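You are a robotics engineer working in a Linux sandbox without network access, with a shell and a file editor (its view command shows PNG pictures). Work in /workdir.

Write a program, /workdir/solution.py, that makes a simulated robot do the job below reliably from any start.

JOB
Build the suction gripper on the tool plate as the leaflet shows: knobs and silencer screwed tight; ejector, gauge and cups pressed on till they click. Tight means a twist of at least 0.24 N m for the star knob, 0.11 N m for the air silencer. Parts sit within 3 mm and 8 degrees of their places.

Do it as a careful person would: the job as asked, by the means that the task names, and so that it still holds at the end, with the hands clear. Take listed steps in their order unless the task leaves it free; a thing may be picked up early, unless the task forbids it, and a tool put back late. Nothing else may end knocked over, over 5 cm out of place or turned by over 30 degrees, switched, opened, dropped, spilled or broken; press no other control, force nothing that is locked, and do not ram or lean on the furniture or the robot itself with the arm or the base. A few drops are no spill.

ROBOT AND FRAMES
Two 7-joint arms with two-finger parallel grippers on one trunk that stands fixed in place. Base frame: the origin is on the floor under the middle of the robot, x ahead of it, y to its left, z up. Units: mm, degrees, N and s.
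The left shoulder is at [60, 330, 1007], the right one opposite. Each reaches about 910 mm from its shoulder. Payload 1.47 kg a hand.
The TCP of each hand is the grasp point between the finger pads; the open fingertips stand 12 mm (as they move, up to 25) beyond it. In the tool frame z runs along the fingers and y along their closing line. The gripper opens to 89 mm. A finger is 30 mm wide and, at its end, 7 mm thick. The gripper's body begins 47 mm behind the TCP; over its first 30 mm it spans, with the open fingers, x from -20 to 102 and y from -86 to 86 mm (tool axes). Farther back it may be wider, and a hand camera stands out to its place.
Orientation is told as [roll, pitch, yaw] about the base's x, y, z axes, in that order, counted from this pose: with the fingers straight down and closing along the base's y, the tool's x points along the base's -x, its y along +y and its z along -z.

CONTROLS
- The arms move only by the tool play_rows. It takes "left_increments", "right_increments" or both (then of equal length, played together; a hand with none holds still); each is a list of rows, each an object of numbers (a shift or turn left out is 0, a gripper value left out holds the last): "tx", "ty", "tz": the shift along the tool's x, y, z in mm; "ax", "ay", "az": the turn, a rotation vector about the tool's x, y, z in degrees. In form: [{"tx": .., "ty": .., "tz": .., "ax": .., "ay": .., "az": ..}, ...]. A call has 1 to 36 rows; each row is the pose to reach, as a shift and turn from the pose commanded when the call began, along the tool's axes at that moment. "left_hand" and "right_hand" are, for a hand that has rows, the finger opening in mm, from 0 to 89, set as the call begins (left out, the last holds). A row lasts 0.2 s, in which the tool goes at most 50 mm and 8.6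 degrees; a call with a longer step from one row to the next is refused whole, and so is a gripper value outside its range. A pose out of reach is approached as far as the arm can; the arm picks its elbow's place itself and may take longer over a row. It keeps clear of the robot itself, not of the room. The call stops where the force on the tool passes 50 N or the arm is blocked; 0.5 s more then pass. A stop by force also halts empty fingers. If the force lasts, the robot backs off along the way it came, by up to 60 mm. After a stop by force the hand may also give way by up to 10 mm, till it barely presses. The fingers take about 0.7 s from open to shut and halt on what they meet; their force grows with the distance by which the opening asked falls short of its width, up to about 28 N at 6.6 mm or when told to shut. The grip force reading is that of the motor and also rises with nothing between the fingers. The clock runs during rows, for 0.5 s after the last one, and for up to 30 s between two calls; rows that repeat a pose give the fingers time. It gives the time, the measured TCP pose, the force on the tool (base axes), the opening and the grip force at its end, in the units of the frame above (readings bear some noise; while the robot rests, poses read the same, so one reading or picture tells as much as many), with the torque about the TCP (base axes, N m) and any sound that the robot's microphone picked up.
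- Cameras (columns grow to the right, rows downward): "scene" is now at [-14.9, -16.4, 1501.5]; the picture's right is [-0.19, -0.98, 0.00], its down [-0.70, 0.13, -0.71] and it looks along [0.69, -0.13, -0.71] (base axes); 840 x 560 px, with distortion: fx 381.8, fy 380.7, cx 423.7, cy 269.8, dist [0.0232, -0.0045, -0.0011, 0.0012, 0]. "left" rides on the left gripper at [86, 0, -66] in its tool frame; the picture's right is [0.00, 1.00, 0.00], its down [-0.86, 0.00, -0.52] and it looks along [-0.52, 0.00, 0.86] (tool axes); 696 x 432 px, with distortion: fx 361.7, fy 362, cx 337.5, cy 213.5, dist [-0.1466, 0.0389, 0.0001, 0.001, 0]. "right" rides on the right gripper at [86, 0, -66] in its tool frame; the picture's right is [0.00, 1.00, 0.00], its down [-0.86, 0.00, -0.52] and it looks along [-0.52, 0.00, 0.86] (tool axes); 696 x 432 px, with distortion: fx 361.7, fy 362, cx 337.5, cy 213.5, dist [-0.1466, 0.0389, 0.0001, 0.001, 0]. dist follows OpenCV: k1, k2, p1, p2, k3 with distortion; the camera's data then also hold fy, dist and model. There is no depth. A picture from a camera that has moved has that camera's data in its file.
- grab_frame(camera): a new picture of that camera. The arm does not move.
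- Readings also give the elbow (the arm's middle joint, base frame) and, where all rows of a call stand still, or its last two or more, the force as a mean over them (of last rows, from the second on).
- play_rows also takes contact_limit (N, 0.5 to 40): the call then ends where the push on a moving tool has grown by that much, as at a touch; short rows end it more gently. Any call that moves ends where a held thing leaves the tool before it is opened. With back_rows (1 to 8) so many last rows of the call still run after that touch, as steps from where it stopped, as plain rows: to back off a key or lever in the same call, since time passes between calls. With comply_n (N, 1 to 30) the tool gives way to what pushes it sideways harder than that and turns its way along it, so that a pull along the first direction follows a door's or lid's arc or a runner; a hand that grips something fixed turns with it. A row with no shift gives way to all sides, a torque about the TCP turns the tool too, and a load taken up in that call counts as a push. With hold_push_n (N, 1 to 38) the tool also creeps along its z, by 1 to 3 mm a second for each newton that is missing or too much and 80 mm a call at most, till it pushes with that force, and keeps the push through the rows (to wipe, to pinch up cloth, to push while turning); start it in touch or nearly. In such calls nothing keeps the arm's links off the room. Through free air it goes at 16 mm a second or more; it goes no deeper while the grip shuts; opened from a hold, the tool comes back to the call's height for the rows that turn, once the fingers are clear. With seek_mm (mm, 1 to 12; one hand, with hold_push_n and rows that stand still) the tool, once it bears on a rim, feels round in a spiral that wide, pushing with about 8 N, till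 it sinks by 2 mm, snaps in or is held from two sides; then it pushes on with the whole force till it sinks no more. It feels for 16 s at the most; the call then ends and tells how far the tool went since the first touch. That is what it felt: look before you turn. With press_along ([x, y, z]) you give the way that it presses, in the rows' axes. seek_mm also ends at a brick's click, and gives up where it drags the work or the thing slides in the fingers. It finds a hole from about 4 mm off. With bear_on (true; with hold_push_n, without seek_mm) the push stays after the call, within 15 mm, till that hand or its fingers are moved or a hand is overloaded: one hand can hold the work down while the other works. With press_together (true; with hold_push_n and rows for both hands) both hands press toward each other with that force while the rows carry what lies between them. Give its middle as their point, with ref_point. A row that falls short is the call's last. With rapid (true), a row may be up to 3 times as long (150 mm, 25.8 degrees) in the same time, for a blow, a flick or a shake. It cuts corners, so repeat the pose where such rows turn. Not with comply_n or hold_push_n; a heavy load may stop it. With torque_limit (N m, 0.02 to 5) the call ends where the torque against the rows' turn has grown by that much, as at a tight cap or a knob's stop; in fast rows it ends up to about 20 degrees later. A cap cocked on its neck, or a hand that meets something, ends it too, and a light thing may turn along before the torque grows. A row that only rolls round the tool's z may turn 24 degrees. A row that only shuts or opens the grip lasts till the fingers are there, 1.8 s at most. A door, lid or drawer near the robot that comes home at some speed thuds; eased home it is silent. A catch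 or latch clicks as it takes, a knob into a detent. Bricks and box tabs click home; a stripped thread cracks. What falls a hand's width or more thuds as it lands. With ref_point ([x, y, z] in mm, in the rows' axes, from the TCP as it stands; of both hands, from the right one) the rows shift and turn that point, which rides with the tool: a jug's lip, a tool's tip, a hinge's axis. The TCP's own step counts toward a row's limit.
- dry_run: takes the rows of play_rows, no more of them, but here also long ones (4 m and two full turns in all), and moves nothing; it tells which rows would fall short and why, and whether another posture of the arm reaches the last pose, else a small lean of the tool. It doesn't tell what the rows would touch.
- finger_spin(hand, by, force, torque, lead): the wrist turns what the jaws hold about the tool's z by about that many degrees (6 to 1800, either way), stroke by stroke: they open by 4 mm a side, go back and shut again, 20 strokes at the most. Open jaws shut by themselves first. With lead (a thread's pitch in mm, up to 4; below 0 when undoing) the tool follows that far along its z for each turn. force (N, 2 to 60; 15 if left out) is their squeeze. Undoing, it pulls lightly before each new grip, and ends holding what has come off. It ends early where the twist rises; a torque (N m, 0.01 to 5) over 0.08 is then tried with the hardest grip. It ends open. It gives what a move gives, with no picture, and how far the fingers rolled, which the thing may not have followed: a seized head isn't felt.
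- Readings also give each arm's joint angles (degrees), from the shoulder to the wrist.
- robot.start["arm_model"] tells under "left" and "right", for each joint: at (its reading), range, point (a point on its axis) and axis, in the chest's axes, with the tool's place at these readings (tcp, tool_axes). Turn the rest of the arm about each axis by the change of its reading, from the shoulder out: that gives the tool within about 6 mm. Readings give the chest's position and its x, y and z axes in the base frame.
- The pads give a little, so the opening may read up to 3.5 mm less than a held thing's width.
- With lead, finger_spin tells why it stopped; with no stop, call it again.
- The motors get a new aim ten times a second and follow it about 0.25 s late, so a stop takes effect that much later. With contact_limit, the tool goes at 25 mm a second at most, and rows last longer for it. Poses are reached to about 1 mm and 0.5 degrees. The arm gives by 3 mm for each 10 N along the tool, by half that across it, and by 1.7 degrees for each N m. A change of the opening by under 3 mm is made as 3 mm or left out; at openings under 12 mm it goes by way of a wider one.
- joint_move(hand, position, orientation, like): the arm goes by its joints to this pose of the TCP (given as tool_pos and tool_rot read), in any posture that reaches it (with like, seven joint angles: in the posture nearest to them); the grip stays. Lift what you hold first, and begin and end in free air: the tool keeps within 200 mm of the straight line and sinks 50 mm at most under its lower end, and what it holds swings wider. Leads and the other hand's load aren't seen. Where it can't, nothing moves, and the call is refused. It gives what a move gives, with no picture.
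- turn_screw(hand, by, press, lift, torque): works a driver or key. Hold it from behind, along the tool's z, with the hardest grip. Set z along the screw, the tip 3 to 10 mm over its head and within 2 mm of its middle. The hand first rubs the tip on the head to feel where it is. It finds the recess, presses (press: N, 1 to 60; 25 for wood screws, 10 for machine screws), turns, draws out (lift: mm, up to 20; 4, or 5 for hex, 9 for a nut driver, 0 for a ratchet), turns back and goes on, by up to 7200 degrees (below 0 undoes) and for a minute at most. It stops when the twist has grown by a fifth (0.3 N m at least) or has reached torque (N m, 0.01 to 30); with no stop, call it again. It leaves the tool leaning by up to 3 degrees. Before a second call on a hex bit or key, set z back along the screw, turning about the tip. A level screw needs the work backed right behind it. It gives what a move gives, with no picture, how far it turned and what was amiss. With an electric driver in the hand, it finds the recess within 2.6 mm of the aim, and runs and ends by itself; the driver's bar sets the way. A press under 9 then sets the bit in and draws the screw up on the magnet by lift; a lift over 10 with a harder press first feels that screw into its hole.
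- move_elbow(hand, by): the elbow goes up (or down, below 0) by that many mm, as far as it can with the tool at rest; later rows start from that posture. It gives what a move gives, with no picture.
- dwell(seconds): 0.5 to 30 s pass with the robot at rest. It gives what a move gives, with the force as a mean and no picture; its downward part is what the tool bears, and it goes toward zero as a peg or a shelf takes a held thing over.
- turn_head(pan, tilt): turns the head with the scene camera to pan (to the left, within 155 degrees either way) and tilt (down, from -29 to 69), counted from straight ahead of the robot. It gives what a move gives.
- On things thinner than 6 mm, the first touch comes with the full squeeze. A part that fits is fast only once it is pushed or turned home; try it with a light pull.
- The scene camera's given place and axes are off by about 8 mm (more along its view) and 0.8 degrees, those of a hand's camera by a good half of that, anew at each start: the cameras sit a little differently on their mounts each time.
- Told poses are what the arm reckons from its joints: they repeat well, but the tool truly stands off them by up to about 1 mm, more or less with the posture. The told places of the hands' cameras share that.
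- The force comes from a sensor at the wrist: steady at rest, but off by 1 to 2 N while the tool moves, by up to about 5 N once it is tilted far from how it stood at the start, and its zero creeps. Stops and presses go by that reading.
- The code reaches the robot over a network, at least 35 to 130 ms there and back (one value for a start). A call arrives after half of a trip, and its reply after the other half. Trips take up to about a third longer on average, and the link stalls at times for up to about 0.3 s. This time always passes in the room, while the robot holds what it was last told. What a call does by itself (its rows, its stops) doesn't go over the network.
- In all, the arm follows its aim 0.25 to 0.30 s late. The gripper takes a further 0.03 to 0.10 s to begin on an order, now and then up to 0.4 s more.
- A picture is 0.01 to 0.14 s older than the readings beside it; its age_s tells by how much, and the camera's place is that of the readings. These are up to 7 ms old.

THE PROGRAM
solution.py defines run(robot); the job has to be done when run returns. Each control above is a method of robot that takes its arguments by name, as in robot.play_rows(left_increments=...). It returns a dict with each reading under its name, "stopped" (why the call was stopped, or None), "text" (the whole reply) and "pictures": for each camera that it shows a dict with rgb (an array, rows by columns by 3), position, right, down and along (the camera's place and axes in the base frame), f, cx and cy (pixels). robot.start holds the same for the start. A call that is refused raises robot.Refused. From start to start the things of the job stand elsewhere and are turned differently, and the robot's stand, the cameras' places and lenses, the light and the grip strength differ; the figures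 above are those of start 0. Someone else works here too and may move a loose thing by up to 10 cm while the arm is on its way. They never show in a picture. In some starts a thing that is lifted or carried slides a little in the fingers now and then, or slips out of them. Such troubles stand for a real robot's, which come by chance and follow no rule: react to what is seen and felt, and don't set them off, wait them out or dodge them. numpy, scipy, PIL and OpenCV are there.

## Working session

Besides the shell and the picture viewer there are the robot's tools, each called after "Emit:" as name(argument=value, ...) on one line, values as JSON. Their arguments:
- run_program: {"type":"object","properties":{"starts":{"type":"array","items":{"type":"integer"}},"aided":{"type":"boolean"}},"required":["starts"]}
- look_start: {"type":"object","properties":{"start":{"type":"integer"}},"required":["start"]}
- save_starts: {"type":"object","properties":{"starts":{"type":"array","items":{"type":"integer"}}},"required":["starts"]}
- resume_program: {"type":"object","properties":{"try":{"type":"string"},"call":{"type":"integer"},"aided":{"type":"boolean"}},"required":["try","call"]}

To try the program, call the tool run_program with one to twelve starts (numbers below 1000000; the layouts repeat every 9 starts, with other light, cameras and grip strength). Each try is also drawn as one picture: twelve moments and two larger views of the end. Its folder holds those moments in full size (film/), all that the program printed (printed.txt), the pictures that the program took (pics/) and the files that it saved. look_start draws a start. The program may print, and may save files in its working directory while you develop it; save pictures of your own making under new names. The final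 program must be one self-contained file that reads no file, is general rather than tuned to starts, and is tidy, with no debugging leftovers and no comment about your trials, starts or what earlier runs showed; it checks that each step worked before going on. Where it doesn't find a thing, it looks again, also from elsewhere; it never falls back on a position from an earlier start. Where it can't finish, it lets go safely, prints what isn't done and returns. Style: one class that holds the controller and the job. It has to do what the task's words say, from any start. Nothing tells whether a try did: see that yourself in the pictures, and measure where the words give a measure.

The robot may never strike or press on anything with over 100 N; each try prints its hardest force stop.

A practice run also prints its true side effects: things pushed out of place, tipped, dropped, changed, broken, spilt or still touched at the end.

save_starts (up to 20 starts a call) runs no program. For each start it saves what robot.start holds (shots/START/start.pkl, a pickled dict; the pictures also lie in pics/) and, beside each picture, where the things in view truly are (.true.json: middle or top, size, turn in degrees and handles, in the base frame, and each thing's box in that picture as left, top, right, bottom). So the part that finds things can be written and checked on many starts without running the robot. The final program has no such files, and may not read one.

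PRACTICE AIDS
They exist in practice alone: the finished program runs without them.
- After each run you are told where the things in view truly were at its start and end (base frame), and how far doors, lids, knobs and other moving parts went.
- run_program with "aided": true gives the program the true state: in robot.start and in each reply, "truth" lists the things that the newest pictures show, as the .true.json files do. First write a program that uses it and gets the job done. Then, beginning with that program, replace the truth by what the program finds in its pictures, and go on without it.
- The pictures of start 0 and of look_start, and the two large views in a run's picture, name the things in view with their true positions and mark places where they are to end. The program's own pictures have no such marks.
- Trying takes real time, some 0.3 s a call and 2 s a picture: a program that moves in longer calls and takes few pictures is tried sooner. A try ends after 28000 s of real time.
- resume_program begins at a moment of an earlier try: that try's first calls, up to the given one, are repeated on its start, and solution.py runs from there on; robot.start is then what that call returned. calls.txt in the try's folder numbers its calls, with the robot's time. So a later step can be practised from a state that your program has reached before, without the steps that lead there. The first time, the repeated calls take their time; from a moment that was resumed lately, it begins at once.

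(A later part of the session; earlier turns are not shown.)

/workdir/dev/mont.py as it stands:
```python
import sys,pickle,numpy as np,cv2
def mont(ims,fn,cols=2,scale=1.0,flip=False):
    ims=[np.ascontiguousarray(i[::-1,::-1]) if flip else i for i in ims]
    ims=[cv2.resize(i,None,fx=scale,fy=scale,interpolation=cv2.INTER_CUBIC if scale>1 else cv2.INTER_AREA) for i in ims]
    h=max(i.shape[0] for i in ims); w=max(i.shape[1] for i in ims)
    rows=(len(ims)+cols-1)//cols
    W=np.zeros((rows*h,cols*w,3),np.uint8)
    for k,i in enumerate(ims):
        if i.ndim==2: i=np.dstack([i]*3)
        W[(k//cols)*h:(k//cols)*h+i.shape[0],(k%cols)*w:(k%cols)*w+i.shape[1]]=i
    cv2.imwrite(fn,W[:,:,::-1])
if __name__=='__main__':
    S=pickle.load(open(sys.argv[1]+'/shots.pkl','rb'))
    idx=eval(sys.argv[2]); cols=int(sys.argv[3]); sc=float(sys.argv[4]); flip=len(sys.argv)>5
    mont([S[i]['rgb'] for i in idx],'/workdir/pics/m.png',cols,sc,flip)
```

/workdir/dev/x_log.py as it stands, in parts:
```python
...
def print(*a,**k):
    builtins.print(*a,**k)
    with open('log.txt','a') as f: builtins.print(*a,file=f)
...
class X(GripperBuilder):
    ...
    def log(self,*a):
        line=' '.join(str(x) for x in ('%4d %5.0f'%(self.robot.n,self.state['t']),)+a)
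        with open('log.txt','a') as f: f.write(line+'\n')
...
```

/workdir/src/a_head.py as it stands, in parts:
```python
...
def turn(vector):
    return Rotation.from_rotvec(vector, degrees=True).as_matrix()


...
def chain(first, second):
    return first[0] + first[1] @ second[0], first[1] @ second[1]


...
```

```bash
cd /workdir; cat > dev/odd.sh <<'E'
# unusual lines in the logs of a run
for d in /workdir/runs/$1_start*; do echo "--- $d"; grep -vE "== cp|STEP| measure #[0-9]+ \[[^F]*$| load #| cal |heard: snap|  pick | lower | press | screw |arm at \(-?70.0 0.0 0.0|SLID calls [24] " $d/log.txt | awk '$2>60 || $1!~/^[0-9]/ || /SWING|!/' | cut -c1-${2:-210}; done
E
sh dev/odd.sh 028
```

```text
--- /workdir/runs/028_start1
   1     4    SWING left [  66  -12  -35  112   -7   79 -147] [  0 -14  -2 137   2  26  -4] [ 442.7  136.3 1064.4] [ 560.3  349.4 1009.8] None by run
   2     7    SWING right [  75  -41  -42  122  -26   90 -139] [ -3 -14   0 137   3  26  -5] [ 390.3 -248.1 1078.8] [ 559.8 -350.3 1009.2] None by run
 584  1047    ! ['stopped in row 3 (right hand): the held thing left the tool; the commanded pose is now the measured one'] [ 629.1 -199.   812.8] by handle fetch
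Trouble: a part slipped out of the fingers.
 589  1054   notice #64 0.3s +bush[ 674 -141]t90 +spring[ 646 -217] -spring[ 639 -204] missing {}
 594  1063    ! ['right hand out of reach, approached as far as the arm can: row 1 (row 1: joint 5, 7 at its end (1 is at the shoulder); short by 12.0 mm and 1.0 degrees)'] [ 637.8 -197.7  930.4] by unwind trav
 595  1067    SWING right [  15   11   -2  120  175   10 -175] [103 -46 -90 127  16  18 -77] [ 637.8 -197.7  930.4] [ 620.1 -194.7 1000.4] None by handle
 597  1069   SHIFT bush (666.1 -136.6 750.1 y-119 t90) right hd 61 tilt 60 room 0.7 slant #65
 604  1079    grasp True gap 16.1
 605  1080    ! ['stopped in row 3 (right hand): the held thing left the tool; the commanded pose is now the measured one'] [ 643.5 -194.9  797.8] by handle fetch
Trouble: a part slipped out of the fingers.
 610  1087   notice #67 0.3s +bush[ 625 -160] missing {}
 645  1129    SWING right [ 132  -29  -96  107  117  -42 -127] [ 132  -29  -96  107  117  -42 -127] [ 600.  -218.3 1000.6] [ 600.  -218.4 1000.7] None by bring
Trouble: a move was refused (it found no way there; nothing moved).
 645  1129    set down (645.4 -217.2 740.6 y0 t0)
 649  1136      felt after 9.8 of 20.0 F [-0.3 -0.7  0.7]
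 650  1137      felt after 0.3 of 10.0 F [-0.3 -0.2  0.7]
 659  1150    SWING right [ 139  -36  -99   97  122  -53 -136] [ 17  -4  -6 130  -2  21   1] [ 600.  -225.  1000.6] [ 600.7 -225.2 1000. ] None by view_of
 664  1156   notice #76 0.2s +spring[ 646 -217] missing {}
 773  1304    measure #96 [0. 0. 0.] 0.0 FAILED hd 30
The suction gripper is built.
 914  1481 END real 1563 cpu 34
--- /workdir/runs/028_start2
   1     4    SWING left [  49  -14  -10  108   -3   86 -141] [ -1 -14  -1 137   2  26  -4] [ 381.6   88.7 1113.9] [ 560.7  350.2 1010. ] None by run
   2     7    SWING right [  80  -33  -47  122  -24   83 -139] [ -2 -14   0 137   3  26  -5] [ 413.9 -206.5 1052.9] [ 560.4 -349.9 1010. ] None by run
 294   511    ! ['left hand out of reach, approached as far as the arm can: row 2 (row 2: the arm is stretched; short by 24.0 mm and 0.0 degrees)'] [636.7 -19.8 887.4] by unwind travel
 297   515    SWING left [   4   47   65   68  118  -58 -144] [   4   47   65   68  118  -58 -144] [ 600.   -20.7 1000.6] [ 599.7  -20.7 1000.2] None by bring
Trouble: a move was refused (it found no way there; nothing moved).
 297   515    set down (626.7 320.4 740.6 y35 t0)
 301   523      felt after 9.9 of 20.0 F [-0.7  0.8  0.6]
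 302   524      felt after 1.1 of 10.0 F [-0.7  0.7 -0.1]
 308   531   notice #40 0.5s +knob[628 319] missing {}
 325   553    ! ['left hand out of reach, approached as far as the arm can: row 2 (row 2: the arm is stretched; short by 13.0 mm and 0.0 degrees)'] [636.2 -19.9 899.7] by unwind travel
 328   557    SWING left [   9   44   55   65  128  -56 -149] [   9   44   55   65  128  -56 -149] [ 600.   -20.7 1000.6] [ 599.9  -20.8 1001. ] None by bring
Trouble: a move was refused (it found no way there; nothing moved).
 328   557    set down (627.3 319.3 740.6 y35 t0)
 334   567    SWING left [ -51   24   72  100  136  -43 -143] [ -51   24   72  100  136  -43 -143] [ 600.   319.3 1000.6] [ 599.8  319.2 1000.9] None by set_down
Trouble: a move was refused (it found no way there; nothing moved).
 335   569    ! ['heard: thud'] [ 599.9  319.2 1000.8] by let_go recover
 342   580    SWING left [ -64   18   81  107  143  -42 -147] [ 15 -14 -14 140  -8  21   6] [ 560.7  319.5 1000.6] [ 560.2  319.7 1000.4] None by view_of
 344   582   notice #44 0.5s +knob[630 323] missing {}
 354   591   notice #46 0.5s -knob[632 323] missing {'knob': 1}
 355   593   PICK FAILED None 43.7
 359   596   notice #47 0.4s +knob[631 323] missing {}
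 369   607   notice #49 0.4s -knob[631 323] missing {'knob': 1}
 370   608   PICK FAILED None 43.7
 374   612   notice #50 0.5s +knob[630 323] missing {}
 384   623   notice #52 0.5s -knob[630 323] missing {'knob': 1}
 385   624   PICK FAILED None 43.7
 389   629   notice #53 0.4s +knob[630 323] missing {}
 399   640   notice #55 0.4s -knob[630 323] missing {'knob': 1}
 400   641   PICK FAILED None 44.1
 404   646   notice #56 0.4s +knob[630 323] missing {}
 414   657   notice #58 0.5s -knob[630 323] missing {'knob': 1}
 415   659   PICK FAILED None 44.1
 419   664   notice #59 0.3s +knob[631 323] missing {}
 427   673   notice #61 0.4s -knob[631 323] missing {'knob': 1}
 428   675   PICK FAILED None 43.7
 432   681   notice #62 0.3s +knob[630 323] missing {}
 442   690   notice #64 0.5s -knob[630 323] missing {'knob': 1}
 443   692   PICK FAILED None 43.7
 447   696   notice #65 0.4s +knob[630 323] missing {}
 457   706   notice #67 0.4s -knob[630 323] missing {'knob': 1}
 458   707   PICK FAILED None 44.5
 462   712   notice #68 0.5s +knob[630 323] missing {}
 472   724   notice #70 0.6s -knob[630 323] missing {'knob': 1}
 473   726   PICK FAILED None 43.7
 477   732   notice #71 0.4s +knob[630 323] missing {}
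 487   743   notice #73 0.4s -knob[630 323] missing {'knob': 1}
 488   745   PICK FAILED None 44.1
 492   749   notice #74 0.4s +knob[630 323] missing {}
 502   760   notice #76 0.4s -knob[630 323] missing {'knob': 1}
 503   761   PICK FAILED None 43.7
 507   765   notice #77 0.4s +knob[630 323] missing {}
 514   773   notice #79 0.4s -knob[630 323] missing {'knob': 1}
 515   775   PICK FAILED None 44.5
Stopped: no knob was found that could be picked up. Not put on: 1 x knob, 1 x silencer, 1 x gauge, 4 x bush, 4 x spring, 4 x cup
 519   781 END real 805 cpu 36
--- /workdir/runs/028_start3
   1     4    SWING left [  42  -10  -14  116   -2   74 -151] [ -1 -14  -1 137   3  26  -5] [ 441.4  139.2 1036.4] [ 560.1  350.5 1009.8] None by run
   2     7    SWING right [  75  -42  -39  117  -25   97 -140] [ -1 -14  -2 137   2  26  -4] [ 381.4 -262.  1115.1] [ 560.3 -350.3 1010.1] None by run
  84   119   SHIFT cup (736.8 -155.8 739.7 y0 t0) right hd 50 tilt 30 room 12.0  #20
  94   133    grasp True gap 37.2
  94   133    set down (539.3 -490.7 739.7 y-50 t0)
  98   142      felt after 9.8 of 20.0 F [-0.6  0.1  0.6]
  99   143      felt after 1.1 of 10.0 F [-1.  -0.1  0.7]
 105   149   notice #22 0.2s +cup[ 539 -492] missing {}
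 167   245   SHIFT arm (701.7 125.6 740.2 y12 t0) left hd 12 tilt 45 room 5.8  #31
 176   256      felt after 23.8 of 45.0 F [ 0.7 -0.1 -0.3]
 177   257    grasp False gap 39.3
 178   258   PICK FAILED None 39.3
 182   263   SHIFT arm (702.7 125.1 740.2 y12 t0) left hd 32 tilt 15 room 8.1  #33
 192   275    grasp True gap 30.0
 192   275    set down (539.8 130.4 740.2 y0 t0)
 194   279    ! ['stopped in row 14 (left hand): the held thing left the tool; the commanded pose is now the measured one'] [542.1 130.5 787.2] by travel set_down
Trouble: a part slipped out of the fingers.
 199   284   notice #35 0.9s +arm[574 131] missing {}
 232   334    SWING left [  68   12  -92  114 -144  -31  146] [  4 -15 -16 144 -17  10  15] [ 558.7  420.7 1000.2] [ 558.5  421.  1000.1] None by handle
 247   353    ! ['stopped in row 13 (left hand): the held thing left the tool; the commanded pose is now the measured one'] [647.4 239.1 792.3] by travel bring
Trouble: a part slipped out of the fingers.
 252   358   notice #44 2.0s +knob[621 252]t46 missing {}
 259   367   notice #46 2.7s +knob[624 252]t46 -knob[619 253]t46 missing {}
 372   634   notice #49 1.1s +knob[621 247]t46 -knob[624 252]t46 missing {}
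 375   642   notice #50 3.1s missing {}
 375   642   TIP knob (620.0 239.6 746.6 y172 t46) left hd -98 tilt 43 room 35.3  #50
 382   652   notice #51 3.3s -knob[621 247]t46 missing {'knob': 1}
 383   657   PICK FAILED None 43.7
 387   662   notice #52 2.2s +knob[622 248]t46 missing {}
 390   669   notice #53 2.3s +knob[621 252]t46 -knob[622 248]t46 missing {}
 393   675   TIP knob (617.7 259.3 746.6 y24 t46) left hd -66 tilt -3 room 30.8  #54
 403   687    grasp True gap 36.3
 405   692      felt after 2.4 of 20.0 F [-1.5  0.   2.5]
 406   693      felt after 1.9 of 10.0 F [-1.6  0.1  2.5]
 412   700   notice #56 2.4s +knob[629 254] missing {}
 418   712    SWING left [-93  26 104 130 -54  30  39] [  7  -2   1 129  -2  18   3] [ 600.   254.4 1000.2] [ 619.9  254.3 1000.3] None by handle
 803  1403    SWING right [ -88  -26   58  129 -120  -39  122] [  3 -25 -12 153 -25  13  23] [ 512.  -382.4  999.7] [ 512.  -382.3  999.7] None by handle
 840  1460    SWING right [-59 -15  75 132  40  14 -28] [-18   1  29 124  44  26 -64] [ 600.  -189.5  999.7] [ 620.1 -189.9  999.6] None by pick_up
 876  1508    measure #104 [0. 0. 0.] 0.0 FAILED hd 30
The suction gripper is built.
1003  1677 END real 1754 cpu 52
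--- /workdir/runs/028_start5
   1     4    SWING left [  51  -18  -13  115   -4   83 -141] [ -1 -14  -2 137   2  26  -4] [ 376.9  106.8 1087.1] [ 559.3  350.1 1009.6] None by run
   2     7    SWING right [  77  -38  -42  118  -24   91 -139] [  0 -14  -2 137   2  26  -4] [ 399.3 -234.2 1095.5] [ 560.2 -350.  1010. ] None by run
  87   117   SHIFT cup (818.4 -121.3 740.5 y0 t0) right hd 50 tilt 45 room 5.2  #20
  97   129    grasp True gap 36.7
  97   129    set down (542.6 -490.1 740.5 y-50 t0)
 101   138      felt after 4.6 of 20.0 F [-0.2  0.1 -0.1]
 102   139      felt after 0.6 of 10.0 F [-0.9  0.1  0.6]
 111   153    SWING right [ -98   36  110  121  117  -54 -123] [-18 -23   0 148   0  22   0] [ 494.4 -474.4 1000.5] [ 494.5 -474.5 1000.1] None by view_of
 113   155   notice #22 0.3s +cup[ 543 -490] missing {}
 327   552    ! ['left hand out of reach, approached as far as the arm can: row 2 (row 2: the arm is stretched; short by 9.0 mm and 0.0 degrees)'] [636.2 -18.4 902.2] by unwind travel
 330   557    SWING left [   6   46   61   67  122  -57 -146] [   6   46   61   67  122  -57 -146] [ 600.   -20.4 1000. ] [599.6 -21.1 999.4] None by bring
Trouble: a move was refused (it found no way there; nothing moved).
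 330   557    set down (576.2 396.6 740.0 y35 t0)
 336   569    SWING left [ 31 -14 -38 138 -23  20  17] [ 13 -12 -21 138   8  19 -19] [ 573.   396.4 1000. ] [573.  396.2 999.6] None by set_down
 339   575      felt after 10.3 of 20.0 F [ 1.  -0.3  1. ]
 340   576      felt after 0.3 of 10.0 F [ 0.9 -0.6  0.6]
 346   583   notice #43 0.6s +knob[577 397] missing {}
 352   592    SWING left [ 24 -13 -32 138 -18  19  13] [ 14 -12 -22 138   9  19 -20] [ 573.9  396.9 1000. ] [573.9 396.3 999.6] None by handle
 360   605    SWING left [ 21 -12 -28 138 -15  19  11] [ 14 -12 -22 138   9  19 -20] [ 574.2  396.4 1000. ] [ 575.1  396.4 1000. ] None by pick_up
 373   625    ! ['left hand out of reach, approached as far as the arm can: row 2 (row 2: the arm is stretched; short by 13.0 mm and 0.0 degrees)'] [636.  -19.2 898.3] by unwind travel
 376   629    SWING left [  10   43   52   65  131  -54 -150] [  10   43   52   65  131  -54 -150] [ 600.   -20.4 1000. ] [ 600.5  -21.  1000.4] None by bring
Trouble: a move was refused (it found no way there; nothing moved).
 376   629    set down (576.9 396.3 740.0 y86 t0)
 382   641    SWING left [ 18 -12 -26 138 -14  19  10] [ 13 -12 -21 138   9  19 -20] [ 573.6  396.1 1000. ] [ 573.3  395.7 1000.2] None by set_down
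 385   647      felt after 10.3 of 20.0 F [ 0.8 -0.2  1. ]
 386   648      felt after 0.3 of 10.0 F [ 1.3 -0.3  0.9]
 392   655   notice #47 0.5s +knob[578 396] missing {}
 401   667    SWING left [ 32 -14 -40 137 -23  20  17] [ 15 -12 -23 137   9  19 -20] [ 574.6  395.9 1000. ] [ 574.3  396.3 1000.2] None by pick_up
 414   686    ! ['left hand out of reach, approached as far as the arm can: row 2 (row 2: the arm is stretched; short by 22.0 mm and 0.0 degrees)'] [636.2 -19.5 888.6] by unwind travel
 417   690    SWING left [  13   41   44   64  138  -52 -154] [  13   41   44   64  138  -52 -154] [ 600.   -20.3 1000. ] [ 599.4  -20.5 1000.7] None by bring
Trouble: a move was refused (it found no way there; nothing moved).
 417   690    set down (577.4 396.1 740.0 y86 t0)
 423   702    SWING left [  4 -12 -12 138  -7  18   5] [ 14 -12 -22 138   9  19 -20] [ 574.3  395.9 1000. ] [ 574.6  395.8 1000.3] None by set_down
 426   708      felt after 10.1 of 20.0 F [ 1.2 -0.4  0.9]
 427   709      felt after 0.1 of 10.0 F [ 0.9 -0.3  1.1]
 433   716   notice #51 0.5s +knob[578 396] missing {}
 442   728    SWING left [ 34 -14 -42 137 -25  20  18] [ 15 -12 -23 138   9  19 -20] [ 574.8  396.1 1000. ] [ 574.9  395.7 1000.3] None by pick_up
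 452   746    ! ['left hand out of reach, approached as far as the arm can: row 2 (row 2: the arm is stretched; short by 16.0 mm and 0.0 degrees)'] [636.6 -19.  895.8] by unwind travel
 455   750    SWING left [   2   53   75   68  109  -64 -141] [   2   53   75   68  109  -64 -141] [ 600.   -20.3 1000. ] [599.1 -21.3 999.5] None by bring
Trouble: a move was refused (it found no way there; nothing moved).
 455   750    set down (577.9 395.7 740.0 y137 t0)
 459   759      felt after 8.7 of 20.0 F [ 1.  -0.4  1.4]
 460   760      felt after 0.5 of 10.0 F [ 0.7 -0.7  2.3]
 466   766   notice #55 0.4s +knob[576 396] missing {}
 475   781    SWING left [ -52   11   54  104  159  -36 -162] [-31 -12  25 138 -10  19  23] [ 572.8  394.6 1000. ] [572.6 394.6 999.7] None by pick_up
 604  1054    ! ['stopped in row 13 (left hand): the held thing left the tool; the commanded pose is now the measured one'] [764.9 103.7 906.4] by travel bring
Trouble: a part slipped out of the fingers.
 609  1059   notice #63 0.1s +silencer[780 139] missing {}
 726  1263    SWING right [ 118   34 -113  138   68   28  -49] [  8 -13  -1 144  11  10 -13] [ 567.5 -274.5 1000.5] [ 567.5 -274.4 1000.4] None by pick_up
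 752  1304    SWING right [  92  -25  -63  127  119  -39 -122] [ -3 -23  10 151  25  12 -24] [ 524.5 -285.5 1000.5] [ 524.6 -285.1 1000. ] None by handle
 768  1322    SWING right [  87  -22  -61  126  124  -36 -125] [  87  -22  -61  126  124  -36 -125] [ 524.2 -285.2 1000.5] [ 523.7 -285.3 1000.4] None by bring
Trouble: a move was refused (it found no way there; nothing moved).
 768  1322    set down (530.5 -284.0 740.5 y0 t0)
 774  1330    SWING right [  71  -13  -53  122  146  -30 -146] [  71  -13  -53  122  146  -30 -146] [ 524.2 -284.8 1000.5] [ 524.  -285.  1000.6] None by set_down
Trouble: a move was refused (it found no way there; nothing moved).
 775  1331    ! ['heard: thud'] [ 524.1 -284.9 1000.6] by let_go recover
 782  1342    SWING right [  73  -19  -52  124  145  -40 -145] [  5 -31   1 154   0  24   0] [ 480.5 -289.5 1000.5] [ 480.4 -289.8 1000. ] None by view_of
 793  1354   notice #82 0.3s +bush[543 -88]t90 missing {}
 799  1362    SWING right [  0 -14  -6 144  -5  10   4] [ -7 -14   1 144 -13  10  15] [ 566.8 -377.4 1000.5] [ 566.9 -377.7 1000.3] None by handle
 807  1376    SWING right [-117   34  114  138  -69   29   49] [ -7 -14   1 144 -14  10  17] [ 566.2 -377.1 1000.5] [ 565.7 -376.8 1000.8] None by pick_up
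 833  1420    SWING right [-101   18  114  135  -48   17   36] [  6  -8   8 138 -12  10  15] [ 579.1 -192.  1000.5] [ 579.1 -192.1 1001.2] None by handle
 841  1432    SWING right [-29 -11  46 138  28  11 -21] [  6  -8   9 139 -11  10  15] [ 579.1 -191.8 1000.5] [ 579.4 -191.4 1000.6] None by pick_up
 867  1473    SWING right [ -78   35  104  137 -124   22   97] [-52 -56  85 136   9  18  60] [ 531.8  -84.5 1000.5] [ 531.4  -84.3 1000.6] None by handle
 869  1475   SHIFT bush (542.0 -96.0 750.0 y0 t90) right hd 90 tilt -0 room 3.8  #91
 876  1487    grasp True gap 18.9
 876  1487    set down (533.4 -210.1 750.0 y-90 t90)
 880  1495      felt after 9.8 of 20.0 F [0.2 0.3 0.2]
 881  1496      felt after 0.7 of 10.0 F [-0.2  0.1  0.3]
 887  1503   notice #93 0.2s +bush[ 541 -207]t90 missing {}
 893  1517    SWING right [-111   38  122  153 -160   31  133] [-63 -58  80 164 -10 -42  64] [ 519.2 -206.4 1000.5] [ 519.2 -206.5 1000.3] None by handle
 895  1519   TIP bush (549.0 -207.8 750.0 y87 t90) right hd -3 tilt 75 room 20.8  #94
 901  1528    SWING right [-89 -67  81 160 -29 -78  74] [-63 -58  80 164 -10 -42  64] [ 519.2 -206.4 1000.5] [ 519.6 -206.7 1000.8] None by pick_up
 910  1539    grasp True gap 18.9
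 912  1545      felt after 3.8 of 20.0 F [ 0.3  0.  -0.4]
 913  1546      felt after 0.9 of 10.0 F [0.2 0.  0.6]
 919  1553   notice #96 0.1s +bush[ 542 -206] missing {}
 925  1564    SWING right [-116   26  128  143  -55   20   40] [ 20 -17  -7 147 -20  11  21] [ 535.9 -207.5 1000.5] [ 535.9 -207.3 1000.6] None by handle
 933  1578    SWING right [-101   38  117  141  -70   31   50] [ 21 -17  -8 147 -20  11  21] [ 535.9 -207.7 1000.5] [ 535.5 -207.7 1000.7] None by pick_up
 953  1610    SWING right [-126   13  114  134  -38   14   28] [-14  -2   4 133   0  10   0] [ 600.  -428.3 1000.5] [ 620.1 -428.5 1000.6] None by handle
1057  1749    measure #120 [0. 0. 0.] 0.0 FAILED hd 30
The suction gripper is built.
1172  1895 END real 1887 cpu 40
--- /workdir/runs/028_start6
   1     4    SWING left [-25   9 -15  83   2  89 140] [ -1 -14  -1 137   3  26  -5] [ 465.6  649.3 1111.2] [ 559.8  349.7 1009.9] None by run
   2     7    SWING right [-30 -16 -16 113  -4  82 136] [ -2 -14  -1 138   3  26  -5] [ 329.2 -626.7 1084.3] [ 559.4 -350.1 1009.3] None by run
  45    61   notice #17 0.8s +gauge[726 396] +knob[532 296] missing {}
  90   120   SHIFT cup (714.6 -146.4 740.2 y0 t0) right hd 30 tilt 30 room 12.4  #23
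 100   132    grasp True gap 37.3
 100   132    set down (562.5 -489.8 740.2 y-30 t0)
 104   140      felt after 10.3 of 20.0 F [-0.4  0.1  0.2]
 105   141      felt after 0.9 of 10.0 F [-0.6 -0.1  0.6]
 111   147   notice #25 0.2s +cup[ 564 -489] missing {}
 488   899    ! ['heard: pop'] [707.7 -40.9 850.2] by screw_home put_on
 559  1001    SWING right [-53 -22  67 136  56  20 -42] [ 52 -12 -39 138  20  14 -36] [ 576.6 -207.2 1000.2] [ 576.3 -207.2  999.9] None by handle
 567  1012    SWING right [ 126   22 -112  135   55   19  -40] [ 53 -11 -39 137  20  14 -37] [ 579.3 -206.2 1000.2] [ 579.5 -206.  1000.9] None by pick_up
 571  1016   notice #60 0.2s -bush[ 585 -203] missing {'bush': 1}
 572  1018   PICK FAILED None 27.5
 576  1022   notice #61 0.2s +bush[ 592 -269] missing {}
 585  1036    SWING right [ 122   19 -116  133   39   24  -29] [  8  -8  -2 136   6  18  -9] [ 588.  -270.  1000.2] [ 588.3 -270.3 1000.5] None by pick_up
 761  1271    SWING right [ 101   22 -116  137   53   18  -39] [-10 -11  -9 141 -13  10  13] [ 560.8 -486.5 1000.2] [ 560.5 -486.6  999.9] None by handle
 769  1283    SWING right [ -8 -11 -10 142 -11   9   8] [-10 -11  -8 141 -12   9  12] [ 559.8 -488.  1000.2] [ 560.  -488.6 1000.2] None by pick_up
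 779  1300    measure #93 [0. 0. 0.] 0.0 FAILED hd 30
The suction gripper is built.
 898  1443 END real 1543 cpu 35
--- /workdir/runs/028_start7
   1     4    SWING left [  20   -1    6  110    0   71 -153] [ -4 -14   2 137   4  26  -5] [ 480.3  116.3 1016. ] [ 559.9  350.  1009.5] None by run
   2     7    SWING right [  77  -37  -45  125  -26   84 -138] [ -1 -14  -1 137   2  26  -4] [ 403.3 -226.6 1049.2] [ 560.4 -350.  1009.9] None by run
  86   116    SWING right [-21 -10  41 148 -42 -20  40] [-40 -34  71 143 -28   3  69] [ 509.6  -59.8 1000.1] [509.9 -60.6 999.9] None by survey
  94   132    SWING right [-91 -35  80 133 -70 -38  85] [ 99 -35 -86 134  17   5 -63] [ 600.  -209.8 1000.1] [ 620.2 -209.8  999.3] None by survey
 122   176    SWING left [-41  35 100 135  69 -42 -82] [-43 -34  78 138 -27   7  72] [ 509.8   20.4 1000.4] [ 510.2   20.4 1001.2] None by survey
 130   191    SWING left [-88 -33  82 131 -71 -36  87] [-74  40  86 133 -26   1 -24] [ 600.   170.4 1000.4] [620.  170.5 999.9] None by survey
 199   301      SLID calls 12 rise 15.7
Trouble: the arm did not slide home.
 199   301    set down (695.8 241.4 740.4 y2 t0)
 203   308      felt after 9.8 of 20.0 F [ 0.  -0.6 -1.3]
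 204   309      felt after 0.5 of 10.0 F [-0.1 -0.4 -1.5]
 210   315   notice #46 0.9s +arm[696 242] missing {'silencer': 1}
 267   404   SHIFT arm (713.0 120.0 740.4 y16 t0) left hd 16 tilt 45 room 4.2  #55
 276   415      felt after 21.9 of 45.0 F [-0.3 -1.6  1.3]
 277   416    grasp False gap 39.3
 278   417   PICK FAILED None 39.3
 282   420   notice #57 0.3s +silencer[893 187] missing {}
 282   420   SHIFT arm (713.2 119.9 740.4 y16 t0) left hd 16 tilt 45 room 4.4  #57
 290   429      felt after 22.7 of 45.0 F [ 0.  -1.7  1. ]
 291   430    grasp False gap 38.9
 292   431   PICK FAILED None 38.9
 296   434   SHIFT arm (714.1 120.1 740.4 y16 t0) left hd 16 tilt 45 room 4.0  #59
 302   442      felt after 22.6 of 45.0 F [-0.4 -1.4  1.5]
 303   443    grasp False gap 38.9
 304   444   PICK FAILED None 38.9
 308   448   SHIFT arm (714.6 119.8 740.4 y16 t0) left hd 36 tilt 30 room -0.1  #61
 318   461    grasp True gap 30.0
 318   461    set down (539.9 150.5 740.4 y0 t0)
 322   467      felt after 9.8 of 20.0 F [-0.6 -0.8 -0.1]
 323   468      felt after 0.2 of 10.0 F [ 0.8 -0.9  1. ]
 329   474   notice #63 0.7s +arm[541 149] missing {}
 495   796   notice #74 0.1s -knob[597 328] missing {'knob': 1}
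 496   797   PICK FAILED None 43.9
 500   801   notice #75 0.5s +knob[597 381] missing {}
 810  1372    SWING right [ -35   11   60  109  144  -24 -145] [ 82 -13 -68 133  38  15 -64] [ 598.7 -200.8 1000.1] [ 598.8 -200.9 1000.1] None by handle
 852  1421    SWING right [ 126  -26  -95  109  121  -40 -129] [ 126  -26  -95  109  121  -40 -129] [ 595.8 -256.3 1000.1] [ 596.1 -255.8 1000. ] None by bring
Trouble: a move was refused (it found no way there; nothing moved).
 852  1421    set down (601.6 -255.0 740.1 y0 t0)
 856  1427      felt after 10.0 of 20.0 F [-1.   0.1  0.8]
 857  1428      felt after 0.3 of 10.0 F [-0.4  0.3  0.8]
 866  1441    SWING right [ 123  -26  -92  108  131  -46 -138] [ 21 -14 -13 139  -8  21   6] [ 560.1 -256.5 1000.1] [ 559.8 -256.5  999.9] None by view_of
 868  1443   notice #107 0.2s +spring[ 602 -255] missing {}
 916  1513    SWING right [ -48   11   72  109  150  -30 -152] [ 16 -11  -3 141 -13  10  15] [ 569.2 -205.5 1000.1] [ 569.4 -206.1 1000.1] None by handle
 924  1526    SWING right [-93  33 109 135 -69  29  49] [ 16 -11  -3 141 -13  10  15] [ 568.9 -205.9 1000.1] [ 569.2 -206.3 1000.3] None by pick_up
1036  1670    SWING right [-42 -10  50 137  26  11 -19] [  2  -4   3 133 -17  10  20] [ 600.  -273.3 1000.1] [ 619.8 -273.4 1000.6] None by pick_up
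The suction gripper is built.
1096  1745 END real 1783 cpu 55
--- /workdir/runs/028_start8
   1     4    SWING left [  28   -6    2  109    0   76 -150] [ -2 -14  -1 137   3  26  -5] [ 450.7  104.1 1051.6] [ 560.2  349.9 1009.5] None by run
   2     7    SWING right [ 102  -43  -69  117  -40   84 -135] [ -3 -14   0 137   3  26  -5] [ 481.8 -240.  1007.6] [ 560.  -350.  1009.2] None by run
  84   118   SHIFT cup (743.8 -144.0 740.0 y0 t0) right hd 30 tilt 30 room 13.9  #20
  94   130    grasp True gap 37.4
  94   130    set down (540.5 -450.1 740.0 y-30 t0)
  98   138      felt after 10.0 of 20.0 F [0.3 0.1 0.1]
  99   139      felt after 0.4 of 10.0 F [0.3 0.1 0.1]
 105   146   notice #22 0.3s +cup[ 541 -450] missing {}
 708  1256    SWING right [ -23   18   60  105  130  -28 -133] [ -23   18   60  105  130  -28 -133] [ 600.  -119.9 1000. ] [ 599.5 -119.5  999.8] None by bring
Trouble: a move was refused (it found no way there; nothing moved).
 708  1256    set down (643.1 -145.7 740.0 y0 t0)
 713  1260    SWING right [ -25   18   62  105  130  -28 -135] [ -25   18   62  105  130  -28 -135] [ 600.  -119.9 1000. ] [ 599.  -119.6  999.9] None by set_down
Trouble: a move was refused (it found no way there; nothing moved).
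 714  1261    ! ['heard: thud'] [ 598.9 -119.5 1000.1] by let_go recover
 721  1273    SWING right [ -21   24   62   98  131  -38 -138] [ 50   4 -30 125 -23  14  31] [ 600. -118. 1000.] [ 620.4 -118.   999.8] None by regain
 726  1281    grasp False gap 26.3
 726  1281    REGAIN False
 738  1293   notice #86 0.1s +spring[ 608 -105]t90 missing {}
 744  1306    SWING right [ -79   32  103  136 -126   19  101] [-52 -42  77 142 -28   1  77] [ 543.7  -96.  1000. ] [ 543.5  -95.5 1000.1] None by handle
 746  1308   SHIFT spring (607.1 -118.5 748.0 y-7 t90) right hd -7 tilt 60 room 2.5 slant #87
 756  1321    grasp True gap 25.9
 757  1322    set down (529.6 -317.6 748.0 y-55 t90)
 761  1329      felt after 10.2 of 20.0 F [1.  0.4 0.6]
 762  1330      felt after 0.6 of 10.0 F [1.  0.5 0.7]
 768  1338   notice #89 0.1s +spring[ 542 -310]t90 missing {}
 771  1342   TIP spring (552.1 -303.4 748.0 y122 t90) right hd 32 tilt -15 room 10.0  #90
 781  1354    grasp True gap 16.3
 783  1360      felt after 1.3 of 20.0 F [-0.1  1.1  0.4]
 784  1361      felt after 0.5 of 10.0 F [0.1 1.1 0.7]
 790  1370   notice #92 0.1s +spring[ 541 -310] missing {}
 796  1380    SWING right [ 124   38 -122  144   68   30  -49] [ 15 -21 -15 150 -25  12  22] [ 535.  -309.9 1000. ] [ 534.9 -309.5 1000.3] None by handle
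 836  1437    measure #100 [0. 0. 0.] 0.0 FAILED hd 30
 853  1461    SWING right [-58 -16  68 134  44  15 -31] [  5  -3   3 133   7  10  -8] [ 600.  -252.1 1000. ] [ 620.6 -251.9 1000.2] None by handle
The suction gripper is built.
 967  1609 END real 1728 cpu 35
```

```bash
cd /workdir && cat > dev/kin.py <<'E'
from off import *
M=pickle.load(open('/workdir/shots/0/start.pkl','rb'))['arm_model']
def skew(a): return np.array([[0,-a[2],a[1]],[a[2],0,-a[0]],[-a[1],a[0],0]])
PRE={}
for h in M:
    ax=np.array(M[h]['axis']); ax/=np.linalg.norm(ax,axis=1)[:,None]
    U,_,Vt=np.linalg.svd(np.array(M[h]['tool_axes']).T)
    PRE[h]=(np.array(M[h]['at']),np.array(M[h]['point']),ax,[skew(a) for a in ax],np.array(M[h]['tcp']),U@Vt,np.array(M[h]['range']))
def fk(h,q):
    at,pt,ax,K,tcp,TR,rng=PRE[h]
    R=np.eye(3); p=np.zeros(3); A=[];P=[]
    for i in range(7):
        A.append(R@ax[i]); P.append(R@pt[i]+p)
        t=np.radians(q[i]-at[i]); Ri=np.eye(3)+np.sin(t)*K[i]+(1-np.cos(t))*K[i]@K[i]
        p=p+R@(pt[i]-Ri@pt[i]); R=R@Ri
    x=R@tcp+p; A=np.array(A); P=np.array(P)
    J=np.vstack([np.cross(A,x-P).T/1000,A.T])
    return (x+[0,0,1007],R@TR),J
def tool_of(st,h):
    return np.array(st[h+'_tool_pos'],float),Rotation.from_euler('xyz',st[h+'_tool_rot'],degrees=True).as_matrix()@np.diag([-1.,1,-1])
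def rv(R):
    v=np.array([R[2,1]-R[1,2],R[0,2]-R[2,0],R[1,0]-R[0,1]])/2; s=np.linalg.norm(v)
    return v*(np.arctan2(s,(np.trace(R)-1)/2)/s if s>1e-9 else 1)
def track(h,q,path,W=np.ones(7),lam=0.01,sub=2,null=None,lim=True):
    """returns joints after each pose, and the worst shortfall"""
    q=np.array(q,float); out=[]; rng=PRE[h][6]; prev=fk(h,q)[0]
    for pose in path:
        d=rv(pose[1]@prev[1].T)
        for k in range(1,sub+1):
            tp=prev[0]+(pose[0]-prev[0])*k/sub; tR=Rotation.from_rotvec(d*k/sub).as_matrix()@prev[1]
            for it in range(12):
                (p,R),J=fk(h,q); e=np.r_[(tp-p)/1000,rv(tR@R.T)]
                if np.linalg.norm(e[:3])<2e-4 and np.linalg.norm(e[3:])<1e-3 and it: break
                JW=J*W; Ji=JW.T@np.linalg.inv(JW@J.T+lam**2*np.eye(6))
                dq=Ji@e
                if null is not None and it==0: dq=dq+(np.eye(7)-Ji@J)@null(q)
                q=q+np.degrees(dq)*min(1,0.3/max(np.abs(dq).max(),1e-9))
                if lim: q=np.clip(q,rng[:,0],rng[:,1])
        out.append(q.copy()); prev=pose
        if np.linalg.norm(e[:3])>3e-3 or np.linalg.norm(e[3:])>0.03: return out,False
    return out,True
def moves(run):
    H=pickle.load(open('/workdir/runs/'+run+'/hist.pkl','rb')); last=None
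    for n,k,kw,r in H:
        if k=='play_rows' and last is not None and not r['stopped'] and 'out of reach' not in r['text']:
            for h in('left','right'):
                rows=kw.get(h+'_increments')
                if rows: yield n,h,last[h+'_joint angles'],[(np.array([x['tx'],x['ty'],x['tz']]),turn([x['ax'],x['ay'],x['az']])) for x in rows],r[h+'_joint angles']
        if k!='dry_run': last=r
E
cat > dev/t24.py <<'E'
from kin import *
D=[]
for run in ('028_start5','028_start7'):
    for n,h,q0,rows,q1 in moves(run):
        if np.abs(np.array(q1)-q0).max()>25:
            p0=fk(h,q0)[0]; D.append((n,h,q0,[chain(p0,r) for r in rows],q1))
D=D[::3]; print(len(D))
def ev(**k):
    E=np.array([np.array(track(h,q0,path,**k)[0][-1])-q1 for n,h,q0,path,q1 in D]); m=np.abs(E).max(axis=1)
    print({a:b for a,b in k.items() if a!='null'},'median %.1f p75 %.1f p90 %.1f >40: %d'%(*np.percentile(m,[50,75,90]),(m>40).sum())); return E
E=ev(); 
for (n,h,q0,path,q1),e in list(zip(D,E))[:25]: print(n,h,len(path),np.round(q0).astype(int),np.round(q1).astype(int),np.round(e).astype(int))
ev(sub=1); ev(lam=0.05)
E
cd dev; time python3 t24.py; python3 - <<'E'
import pickle,numpy as np
for s in (5,6,7):
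  H=pickle.load(open('/workdir/runs/028_start%d/hist.pkl'%s,'rb')); last=None
  for i,(n,k,kw,r) in enumerate(H):
    if k=='dry_run' and 'fall short' in r['text']:
        h=r['text'].split()[0]; print(s,n,np.round(last[h+'_joint angles']).astype(int),np.round(last[h+'_tool_pos']).astype(int),len(kw[h+'_increments']),r['text'][-150:])
    if k!='dry_run': last=r
E
```

```text
181
{} median 1.3 p75 2.1 p90 4.5 >40: 4
3 right 10 [  0 -14  -2 137   2  26  -4] [ 11  11  10 112  -5  26   4] [ 0  0  0  0  1  1 -1]
9 right 11 [-32  66  71  87 -27  40 -54] [ -6  32  42  97 -31  46  24] [0 0 0 0 0 0 0]
17 right 9 [-17  26  23  95 -22  29  17] [-24   5  27 123 -10  20  11] [-1  0  1  0  0  0  0]
28 left 14 [ 40  31  -8 101 -40  24  68] [-25  67  69  82 -28  39 -52] [ 0  1  1  0 -1  0  1]
35 left 14 [ 25  33  -3  97 -93  -2  93] [-19  28  30  94 -31  31  26] [-1  1  1 -1 -1  1  1]
44 left 13 [-24 -18  34 144  12  19   1] [ -26   27   18  109   49   39 -104] [ 3  0 -4  0  2  1 -1]
86 right 15 [-19 -15  16 137  12  26 -11] [-10  55  32  76  16  22 -61] [ 0  0  0  0  1  0 -1]
117 left 10 [-12 -15  10 137   8  26  -9] [ -2  25  10 114 -18  18  18] [-1  0  1  0  0  0  0]
149 right 12 [ -6 -14   3 137   4  26  -6] [  8  18  12 120  -2  13  -4] [-1  0  1  0  0  0  0]
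163 right 15 [ 7 39 11 81 -4 31 -8] [ -6 -15   3 138   4  26  -5] [0 0 0 0 0 0 1]
192 left 14 [ -7  49  45  84 -13  47 -58] [  8   6  26 127  -8  15   6] [ 1  0 -1  0 -1  0  1]
217 left 10 [ 56  69 -46  61  17  34  46] [  5  62  28  63  10  32 -58] [ 1  0 -2 -1  2  1 -1]
221 left 13 [  5  63  28  62  10  32 -60] [ 56  69 -46  62  17  33  46] [ 0  0 -1  0  1 -1 -1]
226 left 10 [ 56  69 -46  62  17  32  45] [  6  62  27  62  12  32 -60] [-1  0  1  0 -2  0  1]
230 left 13 [  6  62  27  63  12  32 -60] [ 56  69 -47  62  18  32  45] [ 0  0 -1  0  2  0 -1]
235 left 10 [ 56  70 -47  62  18  33  45] [  6  62  26  62  14  32 -61] [ 0  0  1 -1 -1  1  1]
239 left 13 [  6  62  26  62  14  32 -61] [ 56  70 -47  62  19  33  45] [ 1  0 -1  0  2  0 -1]
244 left 10 [ 56  70 -47  62  19  33  44] [  7  62  25  62  15  32 -62] [ 0  0  1 -1 -1  1  1]
248 left 13 [  6  62  26  62  14  32 -62] [ 57  70 -48  62  19  32  45] [ 0  0 -1  0  2  0 -1]
253 left 10 [ 57  70 -47  62  20  32  44] [  7  62  24  62  16  32 -62] [-1  1  2  0 -3  0  1]
257 left 13 [  7  62  24  62  17  32 -62] [ 57  70 -48  62  21  33  44] [ 0  1 -1  0  1  0  0]
262 left 10 [ 57  70 -48  62  21  32  44] [  7  62  24  62  17  32 -63] [ 0  0  1  0 -2  0  1]
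266 left 13 [  7  62  24  62  16  32 -63] [ 57  70 -48  62  21  33  44] [ 1  0 -1  0  2  0 -1]
271 left 10 [ 57  70 -48  62  21  33  43] [  8  62  23  62  18  33 -63] [-1  0  2  0 -2  0  1]
275 left 13 [  8  61  22  62  19  32 -64] [ 58  71 -49  62  22  33  43] [ 0  1 -1  0  2  0 -1]
{'sub': 1} median 1.3 p75 2.3 p90 4.9 >40: 5
{'lam': 0.05} median 1.3 p75 2.2 p90 3.8 >40: 4
5 764 [ 137  -37 -127  153   28  -43  -45] [ 524 -285  771] 19 row 17, 18, 19 (row 17: joint 1 at its end (1 is at the shoulder); short by 18.0 mm and 1.0 degrees; another posture of the arm reaches the last pose)
7 848 [ 143  -48 -122  134   47  -41  -66] [ 596 -256  772] 22 19, 20, 21, 22 (row 14: joint 1 at its end (1 is at the shoulder); short by 20.0 mm and 1.0 degrees; another posture of the arm reaches the last pose)
real	0m6.220s
user	0m6.280s
sys	0m0.056s
```

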